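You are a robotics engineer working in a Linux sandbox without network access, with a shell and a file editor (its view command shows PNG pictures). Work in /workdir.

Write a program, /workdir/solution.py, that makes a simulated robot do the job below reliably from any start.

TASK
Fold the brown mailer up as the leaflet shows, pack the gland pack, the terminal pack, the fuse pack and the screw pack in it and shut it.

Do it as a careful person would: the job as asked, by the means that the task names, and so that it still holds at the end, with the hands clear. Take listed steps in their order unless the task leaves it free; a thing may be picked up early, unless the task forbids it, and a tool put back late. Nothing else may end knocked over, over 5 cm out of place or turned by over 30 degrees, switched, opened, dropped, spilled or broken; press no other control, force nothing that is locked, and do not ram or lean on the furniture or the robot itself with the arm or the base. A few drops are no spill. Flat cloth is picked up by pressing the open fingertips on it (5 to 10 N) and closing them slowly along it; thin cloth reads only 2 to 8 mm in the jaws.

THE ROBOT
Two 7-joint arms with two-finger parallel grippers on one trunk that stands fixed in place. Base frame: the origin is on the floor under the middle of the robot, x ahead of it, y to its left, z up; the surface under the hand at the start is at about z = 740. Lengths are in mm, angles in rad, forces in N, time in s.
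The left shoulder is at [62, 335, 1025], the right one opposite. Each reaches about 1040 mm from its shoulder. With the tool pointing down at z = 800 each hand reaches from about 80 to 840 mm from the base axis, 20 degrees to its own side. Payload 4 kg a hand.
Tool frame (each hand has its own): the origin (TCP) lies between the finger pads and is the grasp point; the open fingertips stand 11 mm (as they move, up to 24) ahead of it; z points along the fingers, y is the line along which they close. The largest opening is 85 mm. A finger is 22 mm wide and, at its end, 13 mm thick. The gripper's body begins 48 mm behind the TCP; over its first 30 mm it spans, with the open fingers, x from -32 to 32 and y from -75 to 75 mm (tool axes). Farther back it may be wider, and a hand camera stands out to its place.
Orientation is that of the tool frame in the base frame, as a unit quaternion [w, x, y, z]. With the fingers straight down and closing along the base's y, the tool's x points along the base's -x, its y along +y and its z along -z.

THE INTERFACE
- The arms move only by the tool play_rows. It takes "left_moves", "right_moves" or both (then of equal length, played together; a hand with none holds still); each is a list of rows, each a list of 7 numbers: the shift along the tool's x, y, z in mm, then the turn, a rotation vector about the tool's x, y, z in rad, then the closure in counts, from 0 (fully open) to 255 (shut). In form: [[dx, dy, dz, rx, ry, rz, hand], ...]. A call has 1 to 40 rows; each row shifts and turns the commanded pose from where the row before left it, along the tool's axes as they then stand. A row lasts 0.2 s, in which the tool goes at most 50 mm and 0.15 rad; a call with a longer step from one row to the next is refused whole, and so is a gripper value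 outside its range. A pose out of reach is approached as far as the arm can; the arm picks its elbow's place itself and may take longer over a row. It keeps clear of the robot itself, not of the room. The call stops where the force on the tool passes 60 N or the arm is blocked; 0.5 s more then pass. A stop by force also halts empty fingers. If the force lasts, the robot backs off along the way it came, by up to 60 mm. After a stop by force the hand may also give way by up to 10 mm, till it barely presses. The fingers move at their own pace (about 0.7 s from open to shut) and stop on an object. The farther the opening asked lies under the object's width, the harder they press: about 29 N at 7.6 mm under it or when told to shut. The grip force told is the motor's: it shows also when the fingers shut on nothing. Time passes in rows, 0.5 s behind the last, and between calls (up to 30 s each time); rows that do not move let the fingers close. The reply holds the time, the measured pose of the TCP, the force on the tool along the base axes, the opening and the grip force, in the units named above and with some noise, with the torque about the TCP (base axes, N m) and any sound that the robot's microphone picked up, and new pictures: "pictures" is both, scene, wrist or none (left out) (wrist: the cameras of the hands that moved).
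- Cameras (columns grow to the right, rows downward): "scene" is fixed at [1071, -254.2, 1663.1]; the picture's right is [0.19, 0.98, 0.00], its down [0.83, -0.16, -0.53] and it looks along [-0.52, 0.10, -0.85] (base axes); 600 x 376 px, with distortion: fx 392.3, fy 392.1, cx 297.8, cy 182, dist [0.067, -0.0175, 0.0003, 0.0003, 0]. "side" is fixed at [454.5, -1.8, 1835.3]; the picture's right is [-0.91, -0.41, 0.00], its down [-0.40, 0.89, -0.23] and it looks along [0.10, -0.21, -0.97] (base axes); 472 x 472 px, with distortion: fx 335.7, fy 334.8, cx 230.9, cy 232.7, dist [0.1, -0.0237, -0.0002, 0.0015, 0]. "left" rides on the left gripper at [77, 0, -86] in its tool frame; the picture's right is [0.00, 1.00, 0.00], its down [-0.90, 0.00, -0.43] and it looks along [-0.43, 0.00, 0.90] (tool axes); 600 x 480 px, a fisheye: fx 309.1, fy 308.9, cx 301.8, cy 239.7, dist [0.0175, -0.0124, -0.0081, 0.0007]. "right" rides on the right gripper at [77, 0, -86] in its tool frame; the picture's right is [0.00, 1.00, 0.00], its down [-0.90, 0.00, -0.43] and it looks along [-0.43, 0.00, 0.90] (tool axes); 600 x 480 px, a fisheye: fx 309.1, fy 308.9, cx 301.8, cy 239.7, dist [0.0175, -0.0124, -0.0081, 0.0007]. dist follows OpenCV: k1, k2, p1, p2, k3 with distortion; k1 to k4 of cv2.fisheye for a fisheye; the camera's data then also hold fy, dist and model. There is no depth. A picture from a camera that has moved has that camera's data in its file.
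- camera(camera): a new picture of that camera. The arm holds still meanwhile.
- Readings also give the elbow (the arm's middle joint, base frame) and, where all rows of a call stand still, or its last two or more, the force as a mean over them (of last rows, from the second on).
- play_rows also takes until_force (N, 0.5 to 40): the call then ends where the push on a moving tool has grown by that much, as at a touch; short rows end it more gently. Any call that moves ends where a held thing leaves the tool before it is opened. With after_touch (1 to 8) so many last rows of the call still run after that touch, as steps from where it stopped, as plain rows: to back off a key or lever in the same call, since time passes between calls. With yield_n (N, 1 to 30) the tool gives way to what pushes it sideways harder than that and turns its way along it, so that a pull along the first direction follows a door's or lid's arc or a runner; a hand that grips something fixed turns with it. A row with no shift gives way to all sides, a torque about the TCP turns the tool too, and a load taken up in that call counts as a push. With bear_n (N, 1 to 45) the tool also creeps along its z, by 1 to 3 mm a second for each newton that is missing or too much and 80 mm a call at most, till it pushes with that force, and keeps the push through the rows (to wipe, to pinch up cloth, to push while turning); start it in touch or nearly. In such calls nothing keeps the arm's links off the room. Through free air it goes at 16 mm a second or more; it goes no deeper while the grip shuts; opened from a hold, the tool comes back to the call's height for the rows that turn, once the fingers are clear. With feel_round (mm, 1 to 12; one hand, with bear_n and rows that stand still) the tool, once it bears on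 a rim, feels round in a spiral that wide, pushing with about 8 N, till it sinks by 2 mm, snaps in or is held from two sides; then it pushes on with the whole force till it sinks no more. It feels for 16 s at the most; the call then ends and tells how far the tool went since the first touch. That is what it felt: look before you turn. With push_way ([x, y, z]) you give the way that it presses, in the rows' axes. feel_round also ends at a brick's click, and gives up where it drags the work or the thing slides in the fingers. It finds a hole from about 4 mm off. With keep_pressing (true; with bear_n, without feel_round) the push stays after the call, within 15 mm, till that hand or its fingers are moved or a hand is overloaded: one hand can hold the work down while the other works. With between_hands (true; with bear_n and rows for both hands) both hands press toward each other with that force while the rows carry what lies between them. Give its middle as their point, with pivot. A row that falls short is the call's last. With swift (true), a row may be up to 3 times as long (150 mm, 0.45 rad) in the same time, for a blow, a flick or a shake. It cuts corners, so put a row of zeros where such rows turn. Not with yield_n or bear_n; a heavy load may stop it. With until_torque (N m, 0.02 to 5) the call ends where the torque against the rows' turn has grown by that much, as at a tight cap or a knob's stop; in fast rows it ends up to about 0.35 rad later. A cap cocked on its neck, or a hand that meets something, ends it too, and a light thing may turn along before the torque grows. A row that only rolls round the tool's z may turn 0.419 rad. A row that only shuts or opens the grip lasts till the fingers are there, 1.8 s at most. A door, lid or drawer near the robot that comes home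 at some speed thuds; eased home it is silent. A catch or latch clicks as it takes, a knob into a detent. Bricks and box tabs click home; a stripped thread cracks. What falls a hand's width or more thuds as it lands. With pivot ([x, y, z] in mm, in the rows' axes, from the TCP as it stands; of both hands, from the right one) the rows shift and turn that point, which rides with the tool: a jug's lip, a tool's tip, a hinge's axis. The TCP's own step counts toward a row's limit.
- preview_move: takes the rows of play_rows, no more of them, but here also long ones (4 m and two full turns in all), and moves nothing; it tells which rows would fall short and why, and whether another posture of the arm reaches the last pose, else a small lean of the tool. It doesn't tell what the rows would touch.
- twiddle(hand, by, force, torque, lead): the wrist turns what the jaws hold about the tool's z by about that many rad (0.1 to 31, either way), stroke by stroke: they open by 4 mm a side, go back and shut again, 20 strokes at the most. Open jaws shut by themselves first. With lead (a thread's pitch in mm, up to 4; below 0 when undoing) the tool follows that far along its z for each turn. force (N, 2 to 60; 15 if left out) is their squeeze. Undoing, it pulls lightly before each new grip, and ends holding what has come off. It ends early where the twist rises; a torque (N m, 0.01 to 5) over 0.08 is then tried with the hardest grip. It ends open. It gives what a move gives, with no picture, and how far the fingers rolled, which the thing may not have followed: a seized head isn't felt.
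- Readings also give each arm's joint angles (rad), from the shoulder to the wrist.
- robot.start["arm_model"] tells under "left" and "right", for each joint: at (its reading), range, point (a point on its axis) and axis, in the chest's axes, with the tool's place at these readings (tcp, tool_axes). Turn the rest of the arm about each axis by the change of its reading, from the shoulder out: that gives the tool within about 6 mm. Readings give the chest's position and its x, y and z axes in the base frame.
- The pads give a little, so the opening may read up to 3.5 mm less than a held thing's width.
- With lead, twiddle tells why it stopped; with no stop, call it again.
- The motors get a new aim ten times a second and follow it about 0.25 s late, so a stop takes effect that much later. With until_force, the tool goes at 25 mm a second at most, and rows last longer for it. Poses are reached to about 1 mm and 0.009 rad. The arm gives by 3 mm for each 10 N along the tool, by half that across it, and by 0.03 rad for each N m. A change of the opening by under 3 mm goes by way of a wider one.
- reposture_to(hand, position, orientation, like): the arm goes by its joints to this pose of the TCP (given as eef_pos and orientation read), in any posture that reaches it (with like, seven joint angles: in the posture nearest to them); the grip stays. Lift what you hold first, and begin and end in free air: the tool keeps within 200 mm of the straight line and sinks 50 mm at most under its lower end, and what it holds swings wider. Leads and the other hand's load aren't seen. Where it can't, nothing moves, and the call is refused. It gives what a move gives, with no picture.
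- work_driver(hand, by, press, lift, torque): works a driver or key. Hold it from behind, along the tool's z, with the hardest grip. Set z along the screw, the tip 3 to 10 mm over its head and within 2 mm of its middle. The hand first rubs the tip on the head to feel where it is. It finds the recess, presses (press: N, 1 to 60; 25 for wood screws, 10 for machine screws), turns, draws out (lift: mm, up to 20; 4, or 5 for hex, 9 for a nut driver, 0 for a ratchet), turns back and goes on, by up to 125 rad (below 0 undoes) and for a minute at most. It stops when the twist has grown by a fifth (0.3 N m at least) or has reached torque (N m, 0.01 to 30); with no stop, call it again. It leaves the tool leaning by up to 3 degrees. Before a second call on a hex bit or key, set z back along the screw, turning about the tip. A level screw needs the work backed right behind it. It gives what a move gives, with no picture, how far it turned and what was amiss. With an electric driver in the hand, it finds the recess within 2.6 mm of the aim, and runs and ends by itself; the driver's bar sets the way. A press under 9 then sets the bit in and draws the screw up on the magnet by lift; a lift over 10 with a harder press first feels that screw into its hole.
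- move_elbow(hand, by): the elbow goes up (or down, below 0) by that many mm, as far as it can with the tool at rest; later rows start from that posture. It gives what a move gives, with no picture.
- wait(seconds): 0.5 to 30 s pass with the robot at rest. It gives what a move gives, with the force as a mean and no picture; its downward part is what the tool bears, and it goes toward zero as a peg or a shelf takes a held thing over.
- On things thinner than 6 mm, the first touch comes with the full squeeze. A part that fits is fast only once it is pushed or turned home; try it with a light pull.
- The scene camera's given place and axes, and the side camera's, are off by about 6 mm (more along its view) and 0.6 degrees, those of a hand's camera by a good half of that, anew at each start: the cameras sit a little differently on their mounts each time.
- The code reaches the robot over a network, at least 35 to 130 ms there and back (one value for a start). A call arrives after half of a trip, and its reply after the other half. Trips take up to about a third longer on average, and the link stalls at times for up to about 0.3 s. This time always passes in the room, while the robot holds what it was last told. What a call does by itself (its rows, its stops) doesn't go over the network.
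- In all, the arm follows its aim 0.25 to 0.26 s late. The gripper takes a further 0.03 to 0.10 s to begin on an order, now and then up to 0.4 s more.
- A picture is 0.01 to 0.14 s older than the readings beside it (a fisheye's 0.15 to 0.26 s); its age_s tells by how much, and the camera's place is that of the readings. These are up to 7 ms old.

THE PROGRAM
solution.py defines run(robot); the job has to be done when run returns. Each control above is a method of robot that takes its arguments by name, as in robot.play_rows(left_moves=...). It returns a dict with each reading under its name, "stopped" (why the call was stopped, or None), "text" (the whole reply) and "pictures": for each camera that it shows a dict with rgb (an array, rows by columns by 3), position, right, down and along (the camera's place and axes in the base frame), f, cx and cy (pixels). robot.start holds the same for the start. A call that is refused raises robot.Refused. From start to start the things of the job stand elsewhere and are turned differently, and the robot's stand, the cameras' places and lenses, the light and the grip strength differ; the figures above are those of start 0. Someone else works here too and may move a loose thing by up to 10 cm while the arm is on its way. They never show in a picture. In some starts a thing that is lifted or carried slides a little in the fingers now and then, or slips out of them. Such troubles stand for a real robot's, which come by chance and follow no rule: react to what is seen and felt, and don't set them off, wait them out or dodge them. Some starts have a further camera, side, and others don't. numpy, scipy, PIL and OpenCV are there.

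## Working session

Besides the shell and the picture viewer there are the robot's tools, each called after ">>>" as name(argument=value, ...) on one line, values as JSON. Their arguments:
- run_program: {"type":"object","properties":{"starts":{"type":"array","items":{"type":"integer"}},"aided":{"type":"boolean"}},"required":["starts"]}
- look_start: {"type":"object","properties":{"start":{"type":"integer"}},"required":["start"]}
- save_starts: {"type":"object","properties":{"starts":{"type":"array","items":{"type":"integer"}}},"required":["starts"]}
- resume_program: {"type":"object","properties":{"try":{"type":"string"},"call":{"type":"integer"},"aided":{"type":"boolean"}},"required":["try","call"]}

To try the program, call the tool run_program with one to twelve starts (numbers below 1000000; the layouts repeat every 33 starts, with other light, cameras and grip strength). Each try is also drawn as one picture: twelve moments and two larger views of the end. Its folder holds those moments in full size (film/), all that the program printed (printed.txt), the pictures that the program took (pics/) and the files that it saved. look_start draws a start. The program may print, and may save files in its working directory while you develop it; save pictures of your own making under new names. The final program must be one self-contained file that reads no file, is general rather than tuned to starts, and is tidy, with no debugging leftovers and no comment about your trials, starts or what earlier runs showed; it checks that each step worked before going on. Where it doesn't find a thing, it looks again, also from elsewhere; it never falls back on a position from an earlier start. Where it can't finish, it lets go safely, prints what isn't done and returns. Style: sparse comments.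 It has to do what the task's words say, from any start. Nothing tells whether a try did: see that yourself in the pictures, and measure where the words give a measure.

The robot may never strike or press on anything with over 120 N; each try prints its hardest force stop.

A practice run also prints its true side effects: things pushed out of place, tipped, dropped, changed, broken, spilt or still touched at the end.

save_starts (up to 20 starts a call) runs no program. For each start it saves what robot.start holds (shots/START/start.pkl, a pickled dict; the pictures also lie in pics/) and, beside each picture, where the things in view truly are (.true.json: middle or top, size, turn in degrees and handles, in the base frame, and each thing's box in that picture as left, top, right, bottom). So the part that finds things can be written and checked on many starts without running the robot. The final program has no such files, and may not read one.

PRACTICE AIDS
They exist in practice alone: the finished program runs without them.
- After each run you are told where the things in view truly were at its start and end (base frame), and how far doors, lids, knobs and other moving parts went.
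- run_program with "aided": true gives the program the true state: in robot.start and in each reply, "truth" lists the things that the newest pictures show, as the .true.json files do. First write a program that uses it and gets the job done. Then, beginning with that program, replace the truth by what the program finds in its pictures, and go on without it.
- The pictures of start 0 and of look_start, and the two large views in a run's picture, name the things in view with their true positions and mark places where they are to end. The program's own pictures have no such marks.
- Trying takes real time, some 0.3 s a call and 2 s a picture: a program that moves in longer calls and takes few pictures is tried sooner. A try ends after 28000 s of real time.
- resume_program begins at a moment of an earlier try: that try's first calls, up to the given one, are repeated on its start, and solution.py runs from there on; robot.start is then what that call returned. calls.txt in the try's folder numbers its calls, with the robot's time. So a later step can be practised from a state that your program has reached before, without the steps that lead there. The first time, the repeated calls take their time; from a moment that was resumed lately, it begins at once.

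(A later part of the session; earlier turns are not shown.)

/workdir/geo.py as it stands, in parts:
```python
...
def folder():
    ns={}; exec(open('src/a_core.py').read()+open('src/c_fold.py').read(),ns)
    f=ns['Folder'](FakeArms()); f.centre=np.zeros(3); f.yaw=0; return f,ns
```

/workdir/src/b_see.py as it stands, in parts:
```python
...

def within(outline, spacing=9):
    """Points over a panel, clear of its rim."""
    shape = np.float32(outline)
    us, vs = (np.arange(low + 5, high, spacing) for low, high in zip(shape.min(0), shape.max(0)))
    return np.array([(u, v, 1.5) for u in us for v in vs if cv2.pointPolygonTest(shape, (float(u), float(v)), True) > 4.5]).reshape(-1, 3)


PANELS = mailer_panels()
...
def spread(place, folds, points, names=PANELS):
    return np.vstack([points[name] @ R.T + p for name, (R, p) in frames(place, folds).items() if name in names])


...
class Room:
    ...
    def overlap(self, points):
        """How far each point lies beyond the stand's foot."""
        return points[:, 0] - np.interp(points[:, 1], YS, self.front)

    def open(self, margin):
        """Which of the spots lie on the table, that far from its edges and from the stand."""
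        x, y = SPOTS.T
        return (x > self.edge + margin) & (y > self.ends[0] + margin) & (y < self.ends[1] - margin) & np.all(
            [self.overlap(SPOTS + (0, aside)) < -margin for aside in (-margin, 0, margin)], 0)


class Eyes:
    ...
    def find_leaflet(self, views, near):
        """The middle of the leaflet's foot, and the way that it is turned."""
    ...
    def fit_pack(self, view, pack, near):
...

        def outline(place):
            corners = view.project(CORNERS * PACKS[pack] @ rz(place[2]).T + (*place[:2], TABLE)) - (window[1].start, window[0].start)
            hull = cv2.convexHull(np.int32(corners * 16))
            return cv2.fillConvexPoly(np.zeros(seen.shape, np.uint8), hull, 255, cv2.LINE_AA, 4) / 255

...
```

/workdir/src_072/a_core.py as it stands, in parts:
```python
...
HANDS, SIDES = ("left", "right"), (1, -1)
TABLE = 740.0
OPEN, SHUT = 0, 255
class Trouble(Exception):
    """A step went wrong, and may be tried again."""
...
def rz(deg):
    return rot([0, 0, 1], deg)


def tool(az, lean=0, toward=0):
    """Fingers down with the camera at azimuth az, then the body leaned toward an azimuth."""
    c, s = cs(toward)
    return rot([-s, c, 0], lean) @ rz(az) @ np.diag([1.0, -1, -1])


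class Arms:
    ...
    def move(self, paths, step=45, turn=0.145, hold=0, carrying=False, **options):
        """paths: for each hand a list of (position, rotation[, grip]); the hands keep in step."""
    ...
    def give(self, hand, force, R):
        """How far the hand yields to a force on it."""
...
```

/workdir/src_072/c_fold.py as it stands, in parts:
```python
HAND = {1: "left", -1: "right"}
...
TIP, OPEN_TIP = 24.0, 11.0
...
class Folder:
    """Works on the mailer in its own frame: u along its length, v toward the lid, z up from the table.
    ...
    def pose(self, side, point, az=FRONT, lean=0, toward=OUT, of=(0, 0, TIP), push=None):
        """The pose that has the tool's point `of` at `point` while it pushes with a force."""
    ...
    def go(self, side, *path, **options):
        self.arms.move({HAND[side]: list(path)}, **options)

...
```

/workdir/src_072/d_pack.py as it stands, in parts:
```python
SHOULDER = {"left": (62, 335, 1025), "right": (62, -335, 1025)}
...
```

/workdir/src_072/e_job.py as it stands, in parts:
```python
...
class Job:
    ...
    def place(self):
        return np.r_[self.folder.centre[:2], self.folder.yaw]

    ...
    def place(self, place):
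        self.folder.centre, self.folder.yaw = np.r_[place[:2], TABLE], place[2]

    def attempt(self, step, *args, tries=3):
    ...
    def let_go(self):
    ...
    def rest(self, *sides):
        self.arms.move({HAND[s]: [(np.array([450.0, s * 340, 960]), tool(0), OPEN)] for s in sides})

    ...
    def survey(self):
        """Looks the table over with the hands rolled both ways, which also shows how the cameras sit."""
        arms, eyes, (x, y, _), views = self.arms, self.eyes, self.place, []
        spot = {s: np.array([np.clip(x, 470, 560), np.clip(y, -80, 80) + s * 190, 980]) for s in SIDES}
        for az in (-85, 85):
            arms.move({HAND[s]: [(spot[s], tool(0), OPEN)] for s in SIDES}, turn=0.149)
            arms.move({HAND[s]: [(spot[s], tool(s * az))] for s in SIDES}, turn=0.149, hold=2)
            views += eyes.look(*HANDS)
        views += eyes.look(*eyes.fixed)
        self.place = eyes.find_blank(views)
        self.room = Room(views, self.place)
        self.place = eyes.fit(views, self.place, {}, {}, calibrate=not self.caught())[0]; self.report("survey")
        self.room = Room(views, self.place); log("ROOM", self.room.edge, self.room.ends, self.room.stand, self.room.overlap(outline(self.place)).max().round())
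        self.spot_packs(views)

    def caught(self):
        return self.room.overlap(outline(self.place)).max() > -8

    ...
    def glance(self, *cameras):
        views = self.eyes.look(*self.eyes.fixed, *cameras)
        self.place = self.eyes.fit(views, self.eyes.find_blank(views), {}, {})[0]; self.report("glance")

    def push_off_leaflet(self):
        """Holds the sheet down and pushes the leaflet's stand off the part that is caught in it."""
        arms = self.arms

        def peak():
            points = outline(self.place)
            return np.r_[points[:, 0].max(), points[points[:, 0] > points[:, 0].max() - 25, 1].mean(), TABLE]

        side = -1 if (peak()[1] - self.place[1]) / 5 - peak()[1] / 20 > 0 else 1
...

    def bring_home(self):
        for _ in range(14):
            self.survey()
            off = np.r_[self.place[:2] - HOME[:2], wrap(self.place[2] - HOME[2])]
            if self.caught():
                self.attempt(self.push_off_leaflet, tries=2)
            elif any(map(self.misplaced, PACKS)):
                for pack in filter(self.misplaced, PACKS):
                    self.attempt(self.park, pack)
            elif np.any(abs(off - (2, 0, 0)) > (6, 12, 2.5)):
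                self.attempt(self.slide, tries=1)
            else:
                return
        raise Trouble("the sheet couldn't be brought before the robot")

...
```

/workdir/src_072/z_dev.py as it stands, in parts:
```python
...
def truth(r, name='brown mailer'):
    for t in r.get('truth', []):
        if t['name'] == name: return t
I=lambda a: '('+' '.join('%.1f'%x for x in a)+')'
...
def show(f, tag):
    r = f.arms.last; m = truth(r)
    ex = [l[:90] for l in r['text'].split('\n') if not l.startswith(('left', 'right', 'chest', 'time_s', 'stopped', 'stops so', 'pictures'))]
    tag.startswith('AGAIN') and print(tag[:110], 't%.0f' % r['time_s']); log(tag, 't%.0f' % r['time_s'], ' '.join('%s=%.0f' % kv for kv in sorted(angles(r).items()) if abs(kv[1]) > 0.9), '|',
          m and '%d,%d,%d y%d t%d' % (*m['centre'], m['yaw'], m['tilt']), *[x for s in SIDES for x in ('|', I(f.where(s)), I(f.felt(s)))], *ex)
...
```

View /workdir/v/a.png

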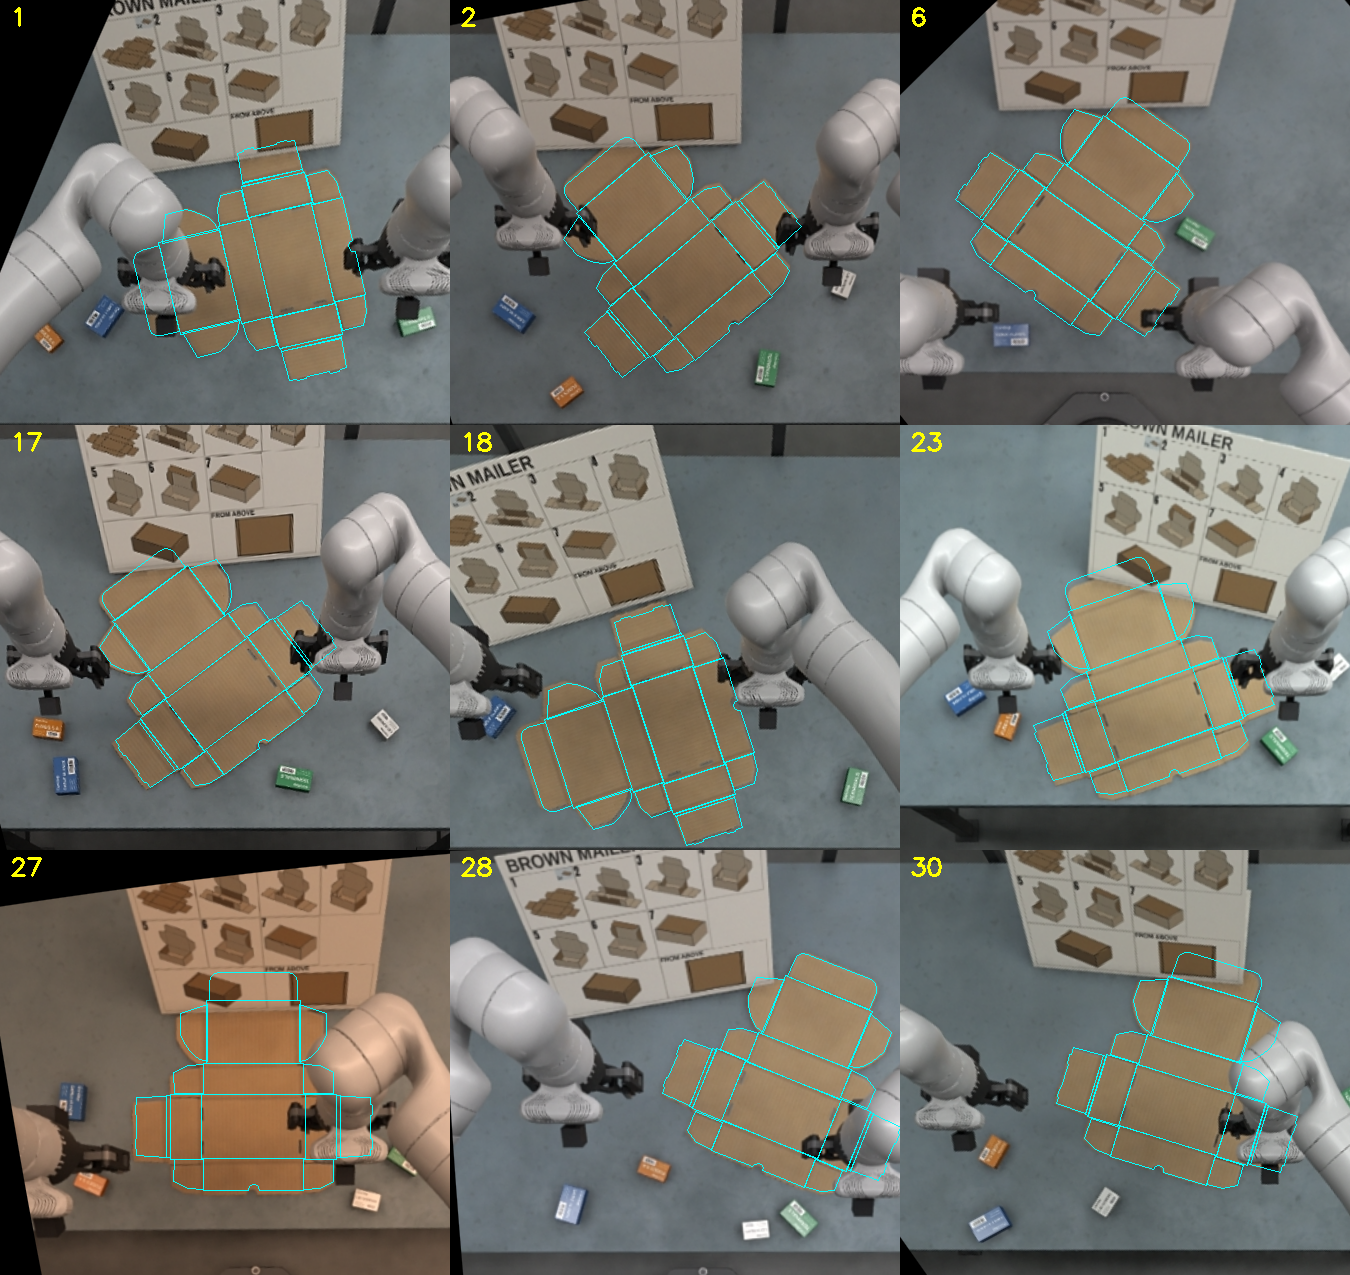

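```bash
cd /workdir && cp -r src src_073pre && python3 - <<'EOF'
import re
s=open('src/e_job.py').read()
a=s.index('    def push_off_leaflet'); b=s.index('    def bring_home')
new='''    def on_leaflet(self, points):
        """The points as depth past the leaflet's foot and place along it."""
        return (points - self.leaflet[:2]) @ rz(self.leaflet[2])[:2, :2]

    def leverage(self):
        """Where to push the leaflet and where to hold the sheet, so that the caught part is best twisted out."""
        rim = self.on_leaflet(outline(self.place))
        rim = rim[abs(rim[:, 1]) < 225]
        caught = rim[rim[:, 0] > min(-4, rim[:, 0].max() - 8)]
        holds, options = spread(self.place, {}, HOLDS, HOLDS)[:, :2], []
        for end in SIDES:
            pivot = np.array([0, end * (end * caught[:, 1]).min()])
            left = ((caught - pivot) @ rz(end * 25)[:2, :2].T)[:, 0].max()
            for across in range(-190, 191, 20):
                push = self.leaflet[:2] + across * rz(self.leaflet[2])[:2, 1]
                side = 1 if push[1] > 0 else -1
                ways = (0, across) - self.on_leaflet(holds)
                length = np.linalg.norm(ways, axis=1)
                arm = end * (across - pivot[1]) * ways[:, 0] / length
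                fit = (length > 235) & (ways[:, 0] > 0.92 * length) & (cdist(holds, [SHOULDER[HAND[-side]][:2]])[:, 0] < 790)
                if fit.any():
                    best = (arm - 1000 * ~fit).argmax()
                    options.append((arm[best] - 6 * max(left, 0), side, push, holds[best]))
        if not options:
            raise Trouble("the sheet is caught in the leaflet, out of reach")
        best = max(options, key=lambda option: option[0]); log("LEVER", I(self.leaflet), "depth %.0f from %.0f to %.0f" % (caught[:, 0].max(), caught[:, 1].min(), caught[:, 1].max()), "score %.0f" % best[0], best[1], I(best[2]), I(best[3]))
        return best[1:]

    def pry(self):
        """Holds the sheet down and pushes one end of the leaflet away from it."""
        arms, (side, push, hold) = self.arms, self.leverage()
        holder, pusher = HAND[-side], HAND[side]

        def held(height, force=(0, 0, 0)):
            back = SHOULDER[holder][:2] - hold
            R = tool(0, np.interp(np.linalg.norm(back), (700, 790), (16, 23)), -side * np.interp(np.linalg.norm(back), (600, 790), (95, 125)))
            return np.r_[hold, TABLE + height] - R @ (0, side * 6.3, TIP) + arms.give(holder, np.array(force), R), R, SHUT

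        def pushing(by, height=28):
            heading = np.degrees(np.arctan2(*(push - hold)[::-1]))
            R = tool(heading - side * 20, 46, heading + 180 - side * 24)
            return np.r_[push, TABLE + height] + by * rz(heading)[:, 0] - R[:, 2] * TIP, R, SHUT

        arms.move({holder: [held(110)], pusher: [(np.array([560.0, push[1] + side * 200, 980]), tool(0), OPEN)]}, hold=1)
        on_sheet = (hold - self.place[:2]) @ rz(self.place[2])[:2, :2]
        self.glance(*HANDS)
        hold = self.place[:2] + rz(self.place[2])[:2, :2] @ on_sheet
        arms.go(holder, held(15))
        arms.go(holder, held(4, (0, 0, -20)), step=10, hold=1); self.folder.show("held")
        way = np.r_[push - hold, 0] / np.linalg.norm(push - hold)
        arms.go(pusher, pushing(-50, 130), pushing(-45))
        by, force, stalls, touch = -45, 0, 0, None
        while stalls < 5 and by < 190:
            by, stalls = (by + np.interp(force, (0, 30), (13, 3)), stalls) if force < 30 else (by, stalls + 1)
            arms.move({holder: [held(4, -0.55 * force * way - (0, 0, min(22 + force, 47)))], pusher: [pushing(by)]}, step=5, hold=1 + 10 * (force >= 30))
            force, gone = -way @ arms.force(pusher), way @ (arms.pose(pusher)[0] - pushing(0)[0])
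            log("push %.0f at %.0f" % (by, gone), I(arms.force(pusher)), I(arms.force(holder)), truth(arms.last) and (truth(arms.last)["centre"], truth(arms.last)["yaw"]))
            if gone > 125:
                break
        arms.move({holder: [held(4, (0, 0, -20))], pusher: [pushing(gone - 30, 35), pushing(-50, 150)]}, step=25)
        self.rest(side)
        arms.go(holder, held(8), held(120))

'''
s=s[:a]+new+s[b:]
s=s.replace('''def outline(place):
    return''','''HOLDS = {name: points for name in PANELS if len(points := within(PANELS[name][3], 9, 17))}


def outline(place):
    return''',1).replace("[:, :2]\n\n\nHOLDS","[:, :2]\nHOLDS")
s=s.replace('''        self.place = eyes.fit(views, self.place, {}, {}, calibrate=not self.caught())[0]''','''        self.leaflet = eyes.find_leaflet(views, [(self.room.stand + 20, y, 0) for y in (-120, 120)])
        self.place = eyes.fit(views, self.place, {}, {}, calibrate=not self.caught())[0]''')
s=s.replace('''        return self.room.overlap(outline(self.place)).max() > -8''','''        depth, across = self.on_leaflet(outline(self.place)).T
        log("DEPTH %.0f" % depth[abs(across) < 220].max(), I(self.leaflet), I(self.place))
        return depth[abs(across) < 220].max() > -10''')
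s=s.replace("self.attempt(self.push_off_leaflet, tries=2)","self.attempt(self.pry, tries=1)")
open('src/e_job.py','w').write(s)
s=open('src/b_see.py').read()
s=s.replace("def within(outline, spacing=9):","def within(outline, spacing=9, margin=4.5):").replace("True) > 4.5]","True) > margin]")
open('src/b_see.py','w').write(s)
EOF
grep -n "FACES" src/*.py
cp e1.py e_main.py
cat > e1.py <<'EOF'
def test(j):
    for k in range(4):
        j.survey()
        if not j.caught() or k == 3: break
        try: j.pry()
        except Trouble as t: j.folder.show('AGAIN '+str(t)); j.let_go()
    print('free' if not j.caught() else 'caught', k)
STAGES=[('unwind',Job.unwind),('test',test)]
EOF
cat > t23.py <<'EOF'
from dev import *
log=print; I=lambda a: '('+' '.join('%.1f'%x for x in a)+')'
for i,l,b in ((2,(811,82,0),(554,-42,316)),(6,(859,55,7),(584,96,240)),(17,(797,22,9),(536,6,308)),(1,(780,-20,10),(596,-138,16)),(27,(788,-90,2),(542,-60,272)),(28,(808,5,10),(584,-216,248)),(30,(855,-34,-5),(584,-102,252)),(23,(745,-140,-12),(520,-58,289))):
    j=Job.__new__(Job); j.folder=Folder(None); j.place=np.array(b,float); j.leaflet=np.array(l,float); print(i,end=' ')
    Job.leverage.__globals__.update(log=log,I=I); j.leverage()
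EOF
python3 t23.py; python3 mk.py
```

```text
src/b_see.py:49:FACES = {name: within(panel[3]) for name, panel in PANELS.items()}
2 LEVER (811.0 82.0 0.0) depth 12 from -69 to 60 score 243 1 (811.0 272.0) (423.7 131.1)
6 LEVER (859.0 55.0 7.0) depth 22 from -83 to 47 score 232 1 (835.8 243.6) (527.9 206.9)
17 LEVER (797.0 22.0 9.0) depth 43 from 3 to 190 score 338 -1 (826.7 -165.7) (549.5 -162.4)
1 LEVER (780.0 -20.0 10.0) depth 38 from -122 to -2 score 141 1 (747.0 167.1) (455.4 116.6)
27 LEVER (788.0 -90.0 2.0) depth 64 from -53 to 133 score 37 -1 (794.6 -279.9) (511.5 -275.4)
28 LEVER (808.0 5.0 10.0) depth 9 from -217 to -170 score 281 1 (792.4 93.6) (537.2 -59.7)
30 LEVER (855.0 -34.0 -5.0) depth 52 from -213 to -63 score 258 1 (871.6 155.3) (614.0 113.3)
23 LEVER (745.0 -140.0 -12.0) depth 63 from 11 to 223 score 293 -1 (705.5 -325.8) (478.0 -221.6)
```

>>> run_program(starts=[27,30,23,1], aided=true)

```text
start 27: the program ran to its end; ended at 156 s after 94 calls; force stops 0; side effects: none; picture: runs/073_start27/film.png
truly, at the start (base frame, mm): brown mailer middle [547.0, -57.0, 743.0], turned -90.0 degrees; gland pack middle [604.0, 294.0, 751.0], turned 175.0 degrees; brown mailer inside top [551.0, -57.0, 745.0], turned -90.0 degrees; terminal pack middle [488.0, -362.0, 750.0], turned -124.0 degrees; fuse pack middle [445.0, 258.0, 749.0], turned 66.0 degrees; screw pack middle [406.0, -283.0, 749.0], turned -104.0 degrees; brown mailer right outer wall middle [548.0, -192.0, 744.0], turned to -0.6 degrees (shut 90.0, open 0.0); brown mailer right wall top middle [548.0, -227.0, 744.0], turned to -0.0 degrees (shut 90.0, open 0.0); brown mailer right front ear middle [453.0, -186.0, 743.0], turned to -0.0 degrees (shut 90.0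, open 0.0); brown mailer right inner wall middle [548.0, -261.0, 743.0], turned to -0.0 degrees (shut 90.0, open 0.0); brown mailer right back ear middle [642.0, -185.0, 745.0], turned to -0.0 degrees (shut 90.0, open 0.0); brown mailer front wall middle [452.0, -57.0, 742.0], turned to 0.0 degrees (shut 90.0, open 0.0); brown mailer left front ear middle [452.0, 71.0, 742.0], turned to 0.3 degrees (shut 90.0, open 0.0); brown mailer back wall middle [643.0, -56.0, 744.0], turned to -0.0 degrees (shut 90.0, open 0.0); brown mailer left inner wall middle [546.0, 147.0, 742.0], turned to 0.0 degrees (shut 90.0, open 0.0); brown mailer left wall top middle [546.0, 113.0, 742.0], turned to 0.0 degrees (shut 90.0, open 0.0)
truly, at the end (base frame, mm): brown mailer middle [567.0, -67.0, 741.0], turned -85.0 degrees; gland pack middle [604.0, 294.0, 751.0], turned 175.0 degrees; brown mailer inside top [571.0, -67.0, 743.0], turned -85.0 degrees; terminal pack middle [488.0, -362.0, 750.0], turned -124.0 degrees; fuse pack middle [445.0, 258.0, 749.0], turned 66.0 degrees; screw pack middle [406.0, -283.0, 749.0], turned -104.0 degrees; brown mailer left inner wall middle [550.0, 136.0, 742.0], turned to -0.1 degrees (shut 90.0, open 0.0); brown mailer left wall top middle [553.0, 102.0, 742.0], turned to -0.1 degrees (shut 90.0, open 0.0); brown mailer right wall top middle [581.0, -236.0, 742.0], turned to -0.2 degrees (shut 90.0, open 0.0); brown mailer right inner wall middle [584.0, -270.0, 742.0], turned to 0.2 degrees (shut 90.0, open 0.0); brown mailer right outer wall middle [579.0, -202.0, 742.0], turned to 0.0 degrees (shut 90.0, open 0.0); brown mailer left outer wall middle [556.0, 68.0, 742.0], turned to 0.1 degrees (shut 90.0, open 0.0); brown mailer right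 front ear middle [484.0, -203.0, 742.0], turned to 0.0 degrees (shut 90.0, open 0.0); brown mailer left back ear middle [651.0, 69.0, 742.0], turned to 0.2 degrees (shut 90.0, open 0.0); brown mailer left front ear middle [463.0, 53.0, 742.0], turned to 0.2 degrees (shut 90.0, open 0.0); brown mailer right back ear middle [672.0, -187.0, 742.0], turned to 0.1 degrees (shut 90.0, open 0.0)
truly, parts that move: brown mailer right outer wall turns from 90 (shut) to 0 (open) degrees: -0.6 at the start, -5.9 to -0 on the way, 0 at the end; brown mailer right wall top turns from 90 (shut) to 0 (open) degrees: -0 at the start, -0.5 to 2.1 on the way, -0.2 at the end; brown mailer right front ear turns from 90 (shut) to 0 (open) degrees: -0 at the start, -0 to -0 on the way, 0 at the end; brown mailer right inner wall turns from 90 (shut) to 0 (open) degrees: -0 at the start, -0 to 3.2 on the way, 0.2 at the end; brown mailer right back ear turns from 90 (shut) to 0 (open) degrees: -0 at the start, -0 to 0.1 on the way, 0.1 at the end; brown mailer front wall turns from 90 (shut) to 0 (open) degrees: 0 at the start, 0 to 0.1 on the way, 0.1 at the end; brown mailer left front ear turns from 90 (shut) to 0 (open) degrees: 0.3 at the start, 0.2 to 0.3 on the way, 0.2 at the end; brown mailer back wall turns from 90 (shut) to 0 (open) degrees: -0 at the start, -1.1 to 1.6 on the way, 0.3 at the end
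AGAIN stopped in row 4 (left hand): the arm was blocked (hand on something outside); the commanded pose is now t45
AGAIN stopped in row 4 (left hand): the arm was blocked (hand on something outside); the commanded pose is now t89
AGAIN stopped in row 4 (left hand): the arm was blocked (hand on something outside); the commanded pose is now t135
caught 3
reached test

start 30: the program ran to its end; ended at 154 s after 96 calls; force stops 0; side effects: none; picture: runs/073_start30/film.png
truly, at the start (base frame, mm): brown mailer middle [580.0, -104.0, 742.0], turned -107.0 degrees; gland pack middle [351.0, 262.0, 751.0], turned 119.0 degrees; brown mailer inside top [584.0, -105.0, 744.0], turned -107.0 degrees; terminal pack middle [586.0, -457.0, 750.0], turned -147.0 degrees; fuse pack middle [495.0, 255.0, 749.0], turned 150.0 degrees; screw pack middle [395.0, 32.0, 749.0], turned -33.0 degrees; brown mailer left front ear middle [527.0, 47.0, 742.0], turned to 0.2 degrees (shut 90.0, open 0.0); brown mailer left inner wall middle [639.0, 91.0, 742.0], turned to 0.0 degrees (shut 90.0, open 0.0); brown mailer left wall top middle [629.0, 59.0, 742.0], turned to 0.0 degrees (shut 90.0, open 0.0); brown mailer right inner wall middle [520.0, -299.0, 743.0], turned to -0.0 degrees (shut 90.0, open 0.0); brown mailer left outer wall middle [619.0, 25.0, 742.0], turned to 0.1 degrees (shut 90.0, open 0.0); brown mailer right wall top middle [530.0, -266.0, 743.0], turned to -0.0 degrees (shut 90.0, open 0.0); brown mailer right front ear middle [452.0, -199.0, 742.0], turned to -0.0 degrees (shut 90.0, open 0.0); brown mailer right outer wall middle [541.0, -233.0, 743.0], turned to -0.1 degrees (shut 90.0, open 0.0); brown mailer right back ear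 middle [633.0, -254.0, 743.0], turned to -0.0 degrees (shut 90.0, open 0.0); brown mailer front wall middle [489.0, -76.0, 742.0], turned to 0.0 degrees (shut 90.0, open 0.0)
truly, at the end (base frame, mm): brown mailer middle [596.0, -94.0, 742.0], turned -110.0 degrees; gland pack middle [351.0, 262.0, 751.0], turned 119.0 degrees; brown mailer inside top [600.0, -95.0, 743.0], turned -110.0 degrees; terminal pack middle [586.0, -457.0, 750.0], turned -147.0 degrees; fuse pack middle [495.0, 255.0, 749.0], turned 150.0 degrees; screw pack middle [395.0, 32.0, 749.0], turned -33.0 degrees; brown mailer right wall top middle [538.0, -254.0, 742.0], turned to -0.0 degrees (shut 90.0, open 0.0); brown mailer right inner wall middle [527.0, -286.0, 742.0], turned to -0.0 degrees (shut 90.0, open 0.0); brown mailer right outer wall middle [550.0, -221.0, 742.0], turned to -0.1 degrees (shut 90.0, open 0.0); brown mailer left front ear middle [552.0, 59.0, 742.0], turned to 0.2 degrees (shut 90.0, open 0.0); brown mailer right back ear middle [641.0, -247.0, 742.0], turned to -0.0 degrees (shut 90.0, open 0.0); brown mailer left wall top middle [654.0, 66.0, 742.0], turned to -0.3 degrees (shut 90.0, open 0.0); brown mailer left inner wall middle [666.0, 98.0, 742.0], turned to 0.3 degrees (shut 90.0, open 0.0); brown mailer left outer wall middle [643.0, 33.0, 742.0], turned to 0.2 degrees (shut 90.0, open 0.0); brown mailer right front ear middle [464.0, -183.0, 742.0], turned to -0.0 degrees (shut 90.0, open 0.0); brown mailer right lid wing middle [736.0, -268.0, 743.0], turned to -0.0 degrees (shut 90.0, open 0.0)
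truly, parts that move: brown mailer left front ear turns from 90 (shut) to 0 (open) degrees: 0.2 at the start, 0.2 to 0.2 on the way, 0.2 at the end; brown mailer left inner wall turns from 90 (shut) to 0 (open) degrees: 0 at the start, 0 to 0.6 on the way, 0.3 at the end; brown mailer left wall top turns from 90 (shut) to 0 (open) degrees: 0 at the start, -0.6 to 0.1 on the way, -0.3 at the end; brown mailer right inner wall turns from 90 (shut) to 0 (open) degrees: -0 at the start, -0 to -0 on the way, -0 at the end; brown mailer left outer wall turns from 90 (shut) to 0 (open) degrees: 0.1 at the start, -0.1 to 0.2 on the way, 0.2 at the end; brown mailer right wall top turns from 90 (shut) to 0 (open) degrees: -0 at the start, -0 to -0 on the way, -0 at the end; brown mailer right front ear turns from 90 (shut) to 0 (open) degrees: -0 at the start, -0 to -0 on the way, -0 at the end; brown mailer right outer wall turns from 90 (shut) to 0 (open) degrees: -0.1 at the start, -0.1 to -0.1 on the way, -0.1 at the end
AGAIN stopped in row 3 (right hand): the arm was blocked; the commanded pose is now the measured one t46
AGAIN stopped in row 4 (right hand): the arm was blocked (hand on something outside); the commanded pose is no t89
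AGAIN stopped in row 3 (right hand): the arm was blocked; the commanded pose is now the measured one t134
caught 3
reached test

start 23: the program ran to its end; ended at 151 s after 96 calls; force stops 0; side effects: none; picture: runs/073_start23/film.png
truly, at the start (base frame, mm): brown mailer middle [520.0, -58.0, 742.0], turned -71.0 degrees; gland pack middle [565.0, 323.0, 751.0], turned 124.0 degrees; brown mailer inside top [524.0, -57.0, 744.0], turned -71.0 degrees; terminal pack middle [465.0, -302.0, 750.0], turned 41.0 degrees; fuse pack middle [510.0, 239.0, 749.0], turned -21.0 degrees; screw pack middle [619.0, -413.0, 749.0], turned -49.0 degrees; brown mailer left inner wall middle [453.0, 135.0, 742.0], turned to 0.0 degrees (shut 90.0, open 0.0); brown mailer left wall top middle [464.0, 102.0, 742.0], turned to 0.0 degrees (shut 90.0, open 0.0); brown mailer left back ear middle [567.0, 94.0, 742.0], turned to -0.0 degrees (shut 90.0, open 0.0); brown mailer left outer wall middle [476.0, 69.0, 742.0], turned to 0.2 degrees (shut 90.0, open 0.0); brown mailer right front ear middle [473.0, -211.0, 742.0], turned to -0.0 degrees (shut 90.0, open 0.0); brown mailer right outer wall middle [564.0, -186.0, 742.0], turned to -0.6 degrees (shut 90.0, open 0.0); brown mailer right wall top middle [575.0, -219.0, 742.0], turned to -0.0 degrees (shut 90.0, open 0.0); brown mailer left lid wing middle [663.0, 113.0, 743.0], turned to -0.0 degrees (shut 90.0, open 0.0); brown mailer right inner wall middle [587.0, -251.0, 742.0], turned to 0.2 degrees (shut 90.0, open 0.0); brown mailer left front ear middle [389.0, 33.0, 742.0], turned to 0.5 degrees (shut 90.0, open 0.0)
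truly, at the end (base frame, mm): brown mailer middle [693.0, -120.0, 741.0], turned -78.0 degrees; gland pack middle [565.0, 323.0, 751.0], turned 124.0 degrees; brown mailer inside top [697.0, -119.0, 743.0], turned -78.0 degrees; terminal pack middle [465.0, -302.0, 750.0], turned 41.0 degrees; fuse pack middle [510.0, 239.0, 749.0], turned -21.0 degrees; screw pack middle [619.0, -413.0, 749.0], turned -49.0 degrees; brown mailer right front ear middle [628.0, -265.0, 742.0], turned to 0.4 degrees (shut 90.0, open 0.0); brown mailer left inner wall middle [649.0, 80.0, 742.0], turned to 0.1 degrees (shut 90.0, open 0.0); brown mailer left wall top middle [657.0, 46.0, 742.0], turned to -0.1 degrees (shut 90.0, open 0.0); brown mailer left front ear middle [573.0, -14.0, 742.0], turned to 0.2 degrees (shut 90.0, open 0.0); brown mailer front wall middle [599.0, -140.0, 742.0], turned to 0.1 degrees (shut 90.0, open 0.0); brown mailer left outer wall middle [664.0, 12.0, 742.0], turned to 0.0 degrees (shut 90.0, open 0.0); brown mailer right outer wall middle [721.0, -252.0, 742.0], turned to 0.1 degrees (shut 90.0, open 0.0); brown mailer right wall top middle [728.0, -286.0, 742.0], turned to -0.1 degrees (shut 90.0, open 0.0); brown mailer right inner wall middle [736.0, -319.0, 742.0], turned to 0.0 degrees (shut 90.0, open 0.0); brown mailer left back ear middle [758.0, 26.0, 742.0], turned to 0.2 degrees (shut 90.0, open 0.0)
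truly, parts that move: brown mailer left inner wall turns from 90 (shut) to 0 (open) degrees: 0 at the start, 0 to 0.4 on the way, 0.1 at the end; brown mailer left wall top turns from 90 (shut) to 0 (open) degrees: 0 at the start, -0.3 to 0.1 on the way, -0.1 at the end; brown mailer left back ear turns from 90 (shut) to 0 (open) degrees: -0 at the start, -0 to 0.5 on the way, 0.2 at the end; brown mailer left outer wall turns from 90 (shut) to 0 (open) degrees: 0.2 at the start, -0.4 to 0.5 on the way, 0 at the end; brown mailer right front ear turns from 90 (shut) to 0 (open) degrees: -0 at the start, -1.2 to 0.4 on the way, 0.4 at the end; brown mailer right outer wall turns from 90 (shut) to 0 (open) degrees: -0.6 at the start, -0.6 to 0.3 on the way, 0.1 at the end; brown mailer right wall top turns from 90 (shut) to 0 (open) degrees: -0 at the start, -0.2 to 0.2 on the way, -0.1 at the end; brown mailer left lid wing turns from 90 (shut) to 0 (open) degrees: -0 at the start, -0 to 0.6 on the way, 0.6 at the end
AGAIN stopped in row 3 (left hand): the arm was blocked (hand on something outside); the commanded pose is now t42
AGAIN stopped in row 4 (left hand): the arm was blocked (hand on something outside); the commanded pose is now t95
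AGAIN the left hand fell short by 113 mm and 3 degrees t132
caught 3
reached test

start 1: the program ran to its end; ended at 178 s after 114 calls; force stops 0; side effects: none; picture: runs/073_start1/film.png
truly, at the start (base frame, mm): brown mailer middle [579.0, -134.0, 742.0], turned 13.0 degrees; gland pack middle [462.0, 239.0, 751.0], turned 145.0 degrees; brown mailer inside top [578.0, -130.0, 743.0], turned 13.0 degrees; terminal pack middle [451.0, -379.0, 750.0], turned -73.0 degrees; fuse pack middle [423.0, 353.0, 749.0], turned -137.0 degrees; screw pack middle [493.0, -502.0, 749.0], turned 114.0 degrees; brown mailer left lid wing middle [423.0, 25.0, 742.0], turned to 0.1 degrees (shut 90.0, open 0.0); brown mailer lid middle [536.0, 51.0, 742.0], turned to 0.0 degrees (shut 90.0, open 0.0); brown mailer tuck flap middle [515.0, 138.0, 742.0], turned to 0.0 degrees (shut 90.0, open 0.0); brown mailer left front ear middle [475.0, -255.0, 742.0], turned to -0.2 degrees (shut 90.0, open 0.0); brown mailer left back ear middle [432.0, -72.0, 742.0], turned to 0.1 degrees (shut 90.0, open 0.0); brown mailer back wall middle [557.0, -41.0, 742.0], turned to 0.1 degrees (shut 90.0, open 0.0); brown mailer left outer wall middle [448.0, -165.0, 742.0], turned to -0.0 degrees (shut 90.0, open 0.0); brown mailer left wall top middle [414.0, -173.0, 742.0], turned to 0.1 degrees (shut 90.0, open 0.0); brown mailer left inner wall middle [380.0, -181.0, 742.0], turned to 0.1 degrees (shut 90.0, open 0.0); brown mailer front wall middle [601.0, -227.0, 742.0], turned to -0.3 degrees (shut 90.0, open 0.0)
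truly, at the end (base frame, mm): brown mailer middle [686.0, -68.0, 743.0], turned -6.0 degrees; gland pack middle [462.0, 239.0, 751.0], turned 145.0 degrees; brown mailer inside top [686.0, -64.0, 744.0], turned -6.0 degrees; terminal pack middle [451.0, -379.0, 750.0], turned -73.0 degrees; fuse pack middle [423.0, 353.0, 749.0], turned -137.0 degrees; screw pack middle [493.0, -502.0, 749.0], turned 114.0 degrees; brown mailer left lid wing middle [591.0, 134.0, 742.0], turned to 0.3 degrees (shut 90.0, open 0.0); brown mailer left back ear middle [568.0, 39.0, 742.0], turned to 0.2 degrees (shut 90.0, open 0.0); brown mailer left front ear middle [548.0, -148.0, 745.0], turned to -0.2 degrees (shut 90.0, open 0.0); brown mailer lid middle [706.0, 121.0, 742.0], turned to 0.0 degrees (shut 90.0, open 0.0); brown mailer front wall middle [676.0, -163.0, 745.0], turned to -0.3 degrees (shut 90.0, open 0.0); brown mailer back wall middle [696.0, 27.0, 742.0], turned to 1.2 degrees (shut 90.0, open 0.0); brown mailer left outer wall middle [552.0, -54.0, 743.0], turned to -0.0 degrees (shut 90.0, open 0.0); brown mailer left wall top middle [517.0, -50.0, 743.0], turned to 0.0 degrees (shut 90.0, open 0.0); brown mailer left inner wall middle [483.0, -47.0, 743.0], turned to 0.1 degrees (shut 90.0, open 0.0); brown mailer tuck flap middle [715.0, 210.0, 742.0], turned to 0.0 degrees (shut 90.0, open 0.0)
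truly, parts that move: brown mailer left lid wing turns from 90 (shut) to 0 (open) degrees: 0.1 at the start, 0.1 to 0.4 on the way, 0.3 at the end; brown mailer lid turns from 90 (shut) to 0 (open) degrees: 0 at the start, -0.1 to 0.6 on the way, 0 at the end; brown mailer tuck flap turns from 90 (shut) to 0 (open) degrees: 0 at the start, -0.2 to 1.3 on the way, 0 at the end; brown mailer left front ear turns from 90 (shut) to 0 (open) degrees: -0.2 at the start, -0.2 to 0.1 on the way, -0.2 at the end; brown mailer left back ear turns from 90 (shut) to 0 (open) degrees: 0.1 at the start, 0.1 to 0.2 on the way, 0.2 at the end; brown mailer back wall turns from 90 (shut) to 0 (open) degrees: 0.1 at the start, -0.7 to 1.3 on the way, 1.2 at the end; brown mailer left outer wall turns from 90 (shut) to 0 (open) degrees: -0 at the start, -0.1 to -0 on the way, -0 at the end; brown mailer left wall top turns from 90 (shut) to 0 (open) degrees: 0.1 at the start, 0 to 0.2 on the way, 0 at the end
AGAIN stopped in row 2 (right hand): the arm was blocked (hand on something outside); the commanded pose is no t58
AGAIN stopped in row 3 (right hand): the arm was blocked (hand on something outside); the commanded pose is no t106
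AGAIN stopped in row 3 (right hand): the arm was blocked (hand on something outside); the commanded pose is no t158
caught 3
reached test
```

```bash
cd /workdir && for d in runs/073_*; do echo == $d; f=$(find $d -name log.txt); grep -E "^push|DEPTH|LEVER|AGAIN|TROUBLE" $f | cut -c1-130 | awk '!/^push/ || ($5!~/^\(-?[01]\./)' | head -30; done
```

```text
== runs/073_start1
DEPTH 40 (779.6 -18.8 9.5) (596.0 -132.0 16.0)
DEPTH 36 (779.6 -18.8 9.5) (593.3 -136.4 14.7)
LEVER (779.6 -18.8 9.5) depth 36 from -125 to -6 score 155 1 (748.2 168.6) (458.3 121.2)
push 19 at 18 (-3.7 -0.4 3.4) (0.4 1.7 16.9) ([599.0, -136.0, 742.0], 16.0)
push 31 at 30 (-4.8 -0.4 2.9) (2.6 1.7 17.7) ([601.0, -136.0, 742.0], 17.0)
push 43 at 42 (-3.1 -0.7 2.2) (3.8 1.2 17.4) ([602.0, -135.0, 742.0], 17.0)
push 55 at 54 (-3.6 -1.1 3.2) (4.1 2.0 16.6) ([604.0, -134.0, 742.0], 17.0)
push 66 at 62 (-9.4 -1.7 5.1) (5.8 3.8 15.8) ([606.0, -134.0, 743.0], 17.0)
push 76 at 70 (-13.5 -3.2 8.2) (8.1 3.9 19.9) ([608.0, -134.0, 743.0], 17.0)
push 84 at 77 (-16.2 -3.2 8.8) (10.9 3.1 25.4) ([610.0, -134.0, 744.0], 17.0)
push 92 at 83 (-16.6 -3.9 8.1) (12.4 3.3 27.4) ([612.0, -133.0, 744.0], 18.0)
push 99 at 90 (-17.3 -2.9 8.6) (12.6 2.9 27.5) ([614.0, -133.0, 745.0], 18.0)
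push 106 at 101 (-13.5 -2.5 9.6) (12.7 1.1 27.5) ([617.0, -131.0, 744.0], 18.0)
push 115 at 109 (-13.6 -1.8 8.4) (10.7 3.5 24.8) ([619.0, -130.0, 745.0], 19.0)
push 123 at 112 (-23.2 -2.7 10.5) (12.0 5.0 22.4) ([620.0, -131.0, 746.0], 19.0)
push 129 at 114 (-29.7 -1.6 11.8) (13.8 3.7 33.7) ([621.0, -131.0, 746.0], 18.0)
AGAIN stopped in row 2 (right hand): the arm was blocked (hand on something outside); the commanded pose is now the measured one t
DEPTH 52 (835.0 -15.0 -5.7) (638.0 -108.0 12.0)
DEPTH 53 (835.0 -15.0 -5.7) (638.6 -108.8 11.3)
LEVER (835.0 -15.0 -5.7) depth 53 from -173 to 9 score 275 1 (853.9 174.1) (616.4 175.9)
push -6 at -7 (-3.2 0.5 2.3) (-2.9 1.0 17.8) ([642.0, -101.0, 742.0], 8.0)
push 6 at 5 (-5.6 0.0 3.3) (0.8 0.2 19.0) ([644.0, -101.0, 742.0], 8.0)
push 17 at 16 (-2.9 -0.2 3.3) (1.5 0.6 20.6) ([645.0, -102.0, 742.0], 8.0)
push 29 at 28 (-2.5 -1.2 2.4) (3.2 0.2 17.9) ([647.0, -102.0, 743.0], 8.0)
push 41 at 37 (-9.7 0.1 3.8) (5.3 0.8 18.0) ([650.0, -103.0, 746.0], 8.0)
push 51 at 45 (-12.6 0.3 3.8) (9.4 0.8 24.3) ([651.0, -103.0, 744.0], 8.0)
AGAIN stopped in row 3 (right hand): the arm was blocked (hand on something outside); the commanded pose is now the measured one t
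DEPTH 63 (861.0 -24.8 -11.2) (668.0 -90.0 4.0)
DEPTH 60 (861.0 -24.8 -11.2) (665.3 -89.5 3.2)
LEVER (861.0 -24.8 -11.2) depth 60 from -169 to 12 score 226 1 (897.9 161.6) (647.4 193.4)
== runs/073_start23
DEPTH 52 (755.1 -120.0 -14.3) (518.0 -54.0 288.0)
DEPTH 54 (755.1 -120.0 -14.3) (518.9 -53.9 287.6)
LEVER (755.1 -120.0 -14.3) depth 54 from -13 to 199 score 327 -1 (708.2 -304.1) (473.0 -216.4)
push 7 at 1 (-9.5 3.4 6.4) (-0.9 5.3 32.2) ([508.0, -52.0, 742.0], -75.0)
push 16 at 8 (-12.7 3.9 6.7) (6.6 -0.7 24.6) ([512.0, -54.0, 743.0], -75.0)
push 25 at 14 (-20.0 5.3 12.5) (10.2 -3.5 27.1) ([516.0, -55.0, 743.0], -74.0)
AGAIN stopped in row 3 (left hand): the arm was blocked (hand on something outside); the commanded pose is now the measured one t4
DEPTH 67 (826.4 -161.2 -12.5) (602.0 -90.0 288.0)
DEPTH 69 (826.4 -161.2 -12.5) (602.2 -92.6 287.5)
LEVER (826.4 -161.2 -12.5) depth 69 from -16 to 219 score 308 -1 (785.3 -346.7) (555.8 -255.0)
push 110 at 107 (-10.5 1.9 4.9) (2.1 -1.4 19.8) ([682.0, -120.0, 742.0], -76.0)
AGAIN stopped in row 4 (left hand): the arm was blocked (hand on something outside); the commanded pose is now the measured one t9
DEPTH 45 (990.5 -60.0 -30.0) (692.0 -120.0 284.0)
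DEPTH 45 (990.5 -60.0 -30.0) (689.7 -119.7 283.2)
LEVER (990.5 -60.0 -30.0) depth 45 from -183 to -4 score 179 1 (1045.5 35.3) (674.1 96.4)
AGAIN the left hand fell short by 113 mm and 3 degrees t132 L=2 T=-3 | 692,-120,742 y-77 t0 | (-110.1 309.8 134.7) (-0.3 -0.1 -0.5
DEPTH 30 (997.4 -61.5 -21.7) (692.0 -120.0 284.0)
DEPTH 31 (997.4 -61.5 -21.7) (690.3 -118.5 282.6)
DEPTH 31 (997.4 -61.5 -21.7) (690.3 -118.5 282.6)
== runs/073_start27
DEPTH 65 (787.0 -90.0 1.7) (542.0 -60.0 272.0)
DEPTH 66 (787.0 -90.0 1.7) (542.2 -57.2 270.4)
LEVER (787.0 -90.0 1.7) depth 66 from -57 to 140 score 63 -1 (792.6 -279.9) (505.7 -271.6)
push 7 at 6 (-2.8 0.3 0.3) (-1.1 0.2 19.6) ([540.0, -58.0, 742.0], -88.0)
push 19 at 12 (-12.2 -0.3 1.8) (2.8 0.5 19.9) ([543.0, -58.0, 742.0], -88.0)
AGAIN stopped in row 4 (left hand): the arm was blocked (hand on something outside); the commanded pose is now the measured one t4
DEPTH 51 (807.4 -84.8 2.3) (548.0 -60.0 272.0)
DEPTH 50 (807.4 -84.8 2.3) (547.1 -59.8 271.2)
LEVER (807.4 -84.8 2.3) depth 50 from -58 to 118 score 81 -1 (815.0 -274.6) (513.5 -274.8)
push 7 at 1 (-9.2 -1.2 1.9) (3.4 1.1 16.4) ([550.0, -61.0, 742.0], -87.0)
push 17 at 4 (-19.0 -0.5 3.0) (9.9 0.3 22.7) ([552.0, -61.0, 742.0], -87.0)
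AGAIN stopped in row 4 (left hand): the arm was blocked (hand on something outside); the commanded pose is now the measured one t8
DEPTH 57 (815.5 -86.2 3.5) (560.0 -66.0 276.0)
DEPTH 55 (815.5 -86.2 3.5) (558.5 -61.2 274.9)
LEVER (815.5 -86.2 3.5) depth 55 from -44 to 136 score 89 -1 (827.1 -275.9) (539.0 -277.9)
push 7 at 2 (-6.8 -1.2 1.0) (-0.5 1.7 16.5) ([559.0, -64.0, 742.0], -86.0)
push 18 at 8 (-17.7 -1.8 2.4) (9.7 -2.0 20.8) ([562.0, -64.0, 742.0], -86.0)
AGAIN stopped in row 4 (left hand): the arm was blocked (hand on something outside); the commanded pose is now the measured one t1
DEPTH 51 (826.0 -77.2 4.7) (566.0 -66.0 276.0)
DEPTH 54 (826.0 -77.2 4.7) (568.3 -64.5 276.2)
DEPTH 54 (826.0 -77.2 4.7) (568.3 -64.5 276.2)
== runs/073_start30
DEPTH 53 (854.4 -33.8 -5.2) (584.0 -102.0 252.0)
DEPTH 49 (854.4 -33.8 -5.2) (579.6 -106.2 252.5)
LEVER (854.4 -33.8 -5.2) depth 49 from -216 to -65 score 267 1 (871.6 155.5) (607.7 109.3)
push 7 at 6 (-2.5 -0.5 1.2) (-0.9 -3.6 18.9) ([580.0, -103.0, 742.0], -107.0)
push 19 at 13 (-13.2 -1.1 4.9) (6.8 1.3 17.2) ([583.0, -101.0, 742.0], -108.0)
push 28 at 17 (-21.4 -1.9 6.3) (12.3 1.9 24.2) ([584.0, -101.0, 742.0], -108.0)
AGAIN stopped in row 3 (right hand): the arm was blocked; the commanded pose is now the measured one t46  | 584,-100,742 y-108 t0 
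DEPTH 46 (864.9 -37.5 -7.8) (584.0 -102.0 252.0)
DEPTH 46 (864.9 -37.5 -7.8) (584.0 -102.3 251.6)
LEVER (864.9 -37.5 -7.8) depth 46 from -212 to -63 score 258 1 (890.7 150.7) (615.6 112.7)
push 7 at 5 (-4.6 0.5 2.8) (-1.5 -3.8 19.4) ([585.0, -99.0, 742.0], -108.0)
push 18 at 10 (-13.7 -0.2 4.7) (6.1 -1.1 18.6) ([586.0, -97.0, 742.0], -109.0)
AGAIN stopped in row 4 (right hand): the arm was blocked (hand on something outside); the commanded pose is now the measured one t
DEPTH 45 (873.6 -39.0 -10.0) (590.0 -96.0 252.0)
DEPTH 45 (873.6 -39.0 -10.0) (588.5 -98.2 250.4)
LEVER (873.6 -39.0 -10.0) depth 45 from -212 to -66 score 252 1 (906.6 148.1) (624.5 116.2)
push 7 at 4 (-5.3 -0.1 1.6) (-1.5 -2.0 18.4) ([590.0, -95.0, 742.0], -109.0)
push 18 at 11 (-14.3 -0.8 5.8) (6.6 1.3 19.2) ([593.0, -95.0, 742.0], -110.0)
push 26 at 16 (-20.2 0.0 5.3) (11.8 2.0 24.0) ([594.0, -94.0, 742.0], -110.0)
AGAIN stopped in row 3 (right hand): the arm was blocked; the commanded pose is now the measured one t134  | 596,-94,742 y-110 t0 
DEPTH 45 (885.0 -43.5 -12.5) (596.0 -96.0 248.0)
DEPTH 44 (885.0 -43.5 -12.5) (596.2 -96.4 249.4)
DEPTH 44 (885.0 -43.5 -12.5) (596.2 -96.4 249.4)
```

```bash
cd /workdir && cat > t24.py <<'EOF'
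import sys,glob
from PIL import Image
run=sys.argv[1]; F=sorted(glob.glob(f'runs/{run}/film/*'))
print([f.split('/')[-1] for f in F])
EOF
python3 t24.py 073_start1; grep -n "blocked" -m2 runs/073_start30/calls.txt | cut -c1-300; head -50 runs/073_start30/calls.txt | tail -25 | cut -c1-160
```

```text
['00_0s.png', '01_19s.png', '02_27s.png', '03_45s.png', '04_65s.png', '05_78s.png', '06_86s.png', '07_104s.png', '08_125s.png', '09_141s.png', '10_169s.png', '11_178s.png']
26 42.9 s play_rows
27 44.3 s play_rows
28 46.0 s play_rows
29 47.6 s play_rows
30 50.8 s play_rows
31 53.2 s play_rows
32 55.8 s play_rows
33 58.8 s play_rows
34 58.9 s camera
35 59.0 s camera
36 61.7 s play_rows
37 64.7 s play_rows
38 64.8 s camera
39 64.9 s camera
40 65.0 s camera
41 65.2 s camera
42 72.9 s play_rows
43 72.9 s camera
44 73.1 s camera
45 73.2 s camera
46 73.3 s camera
47 76.1 s play_rows
48 77.5 s play_rows
49 80.5 s play_rows
50 81.9 s play_rows
```

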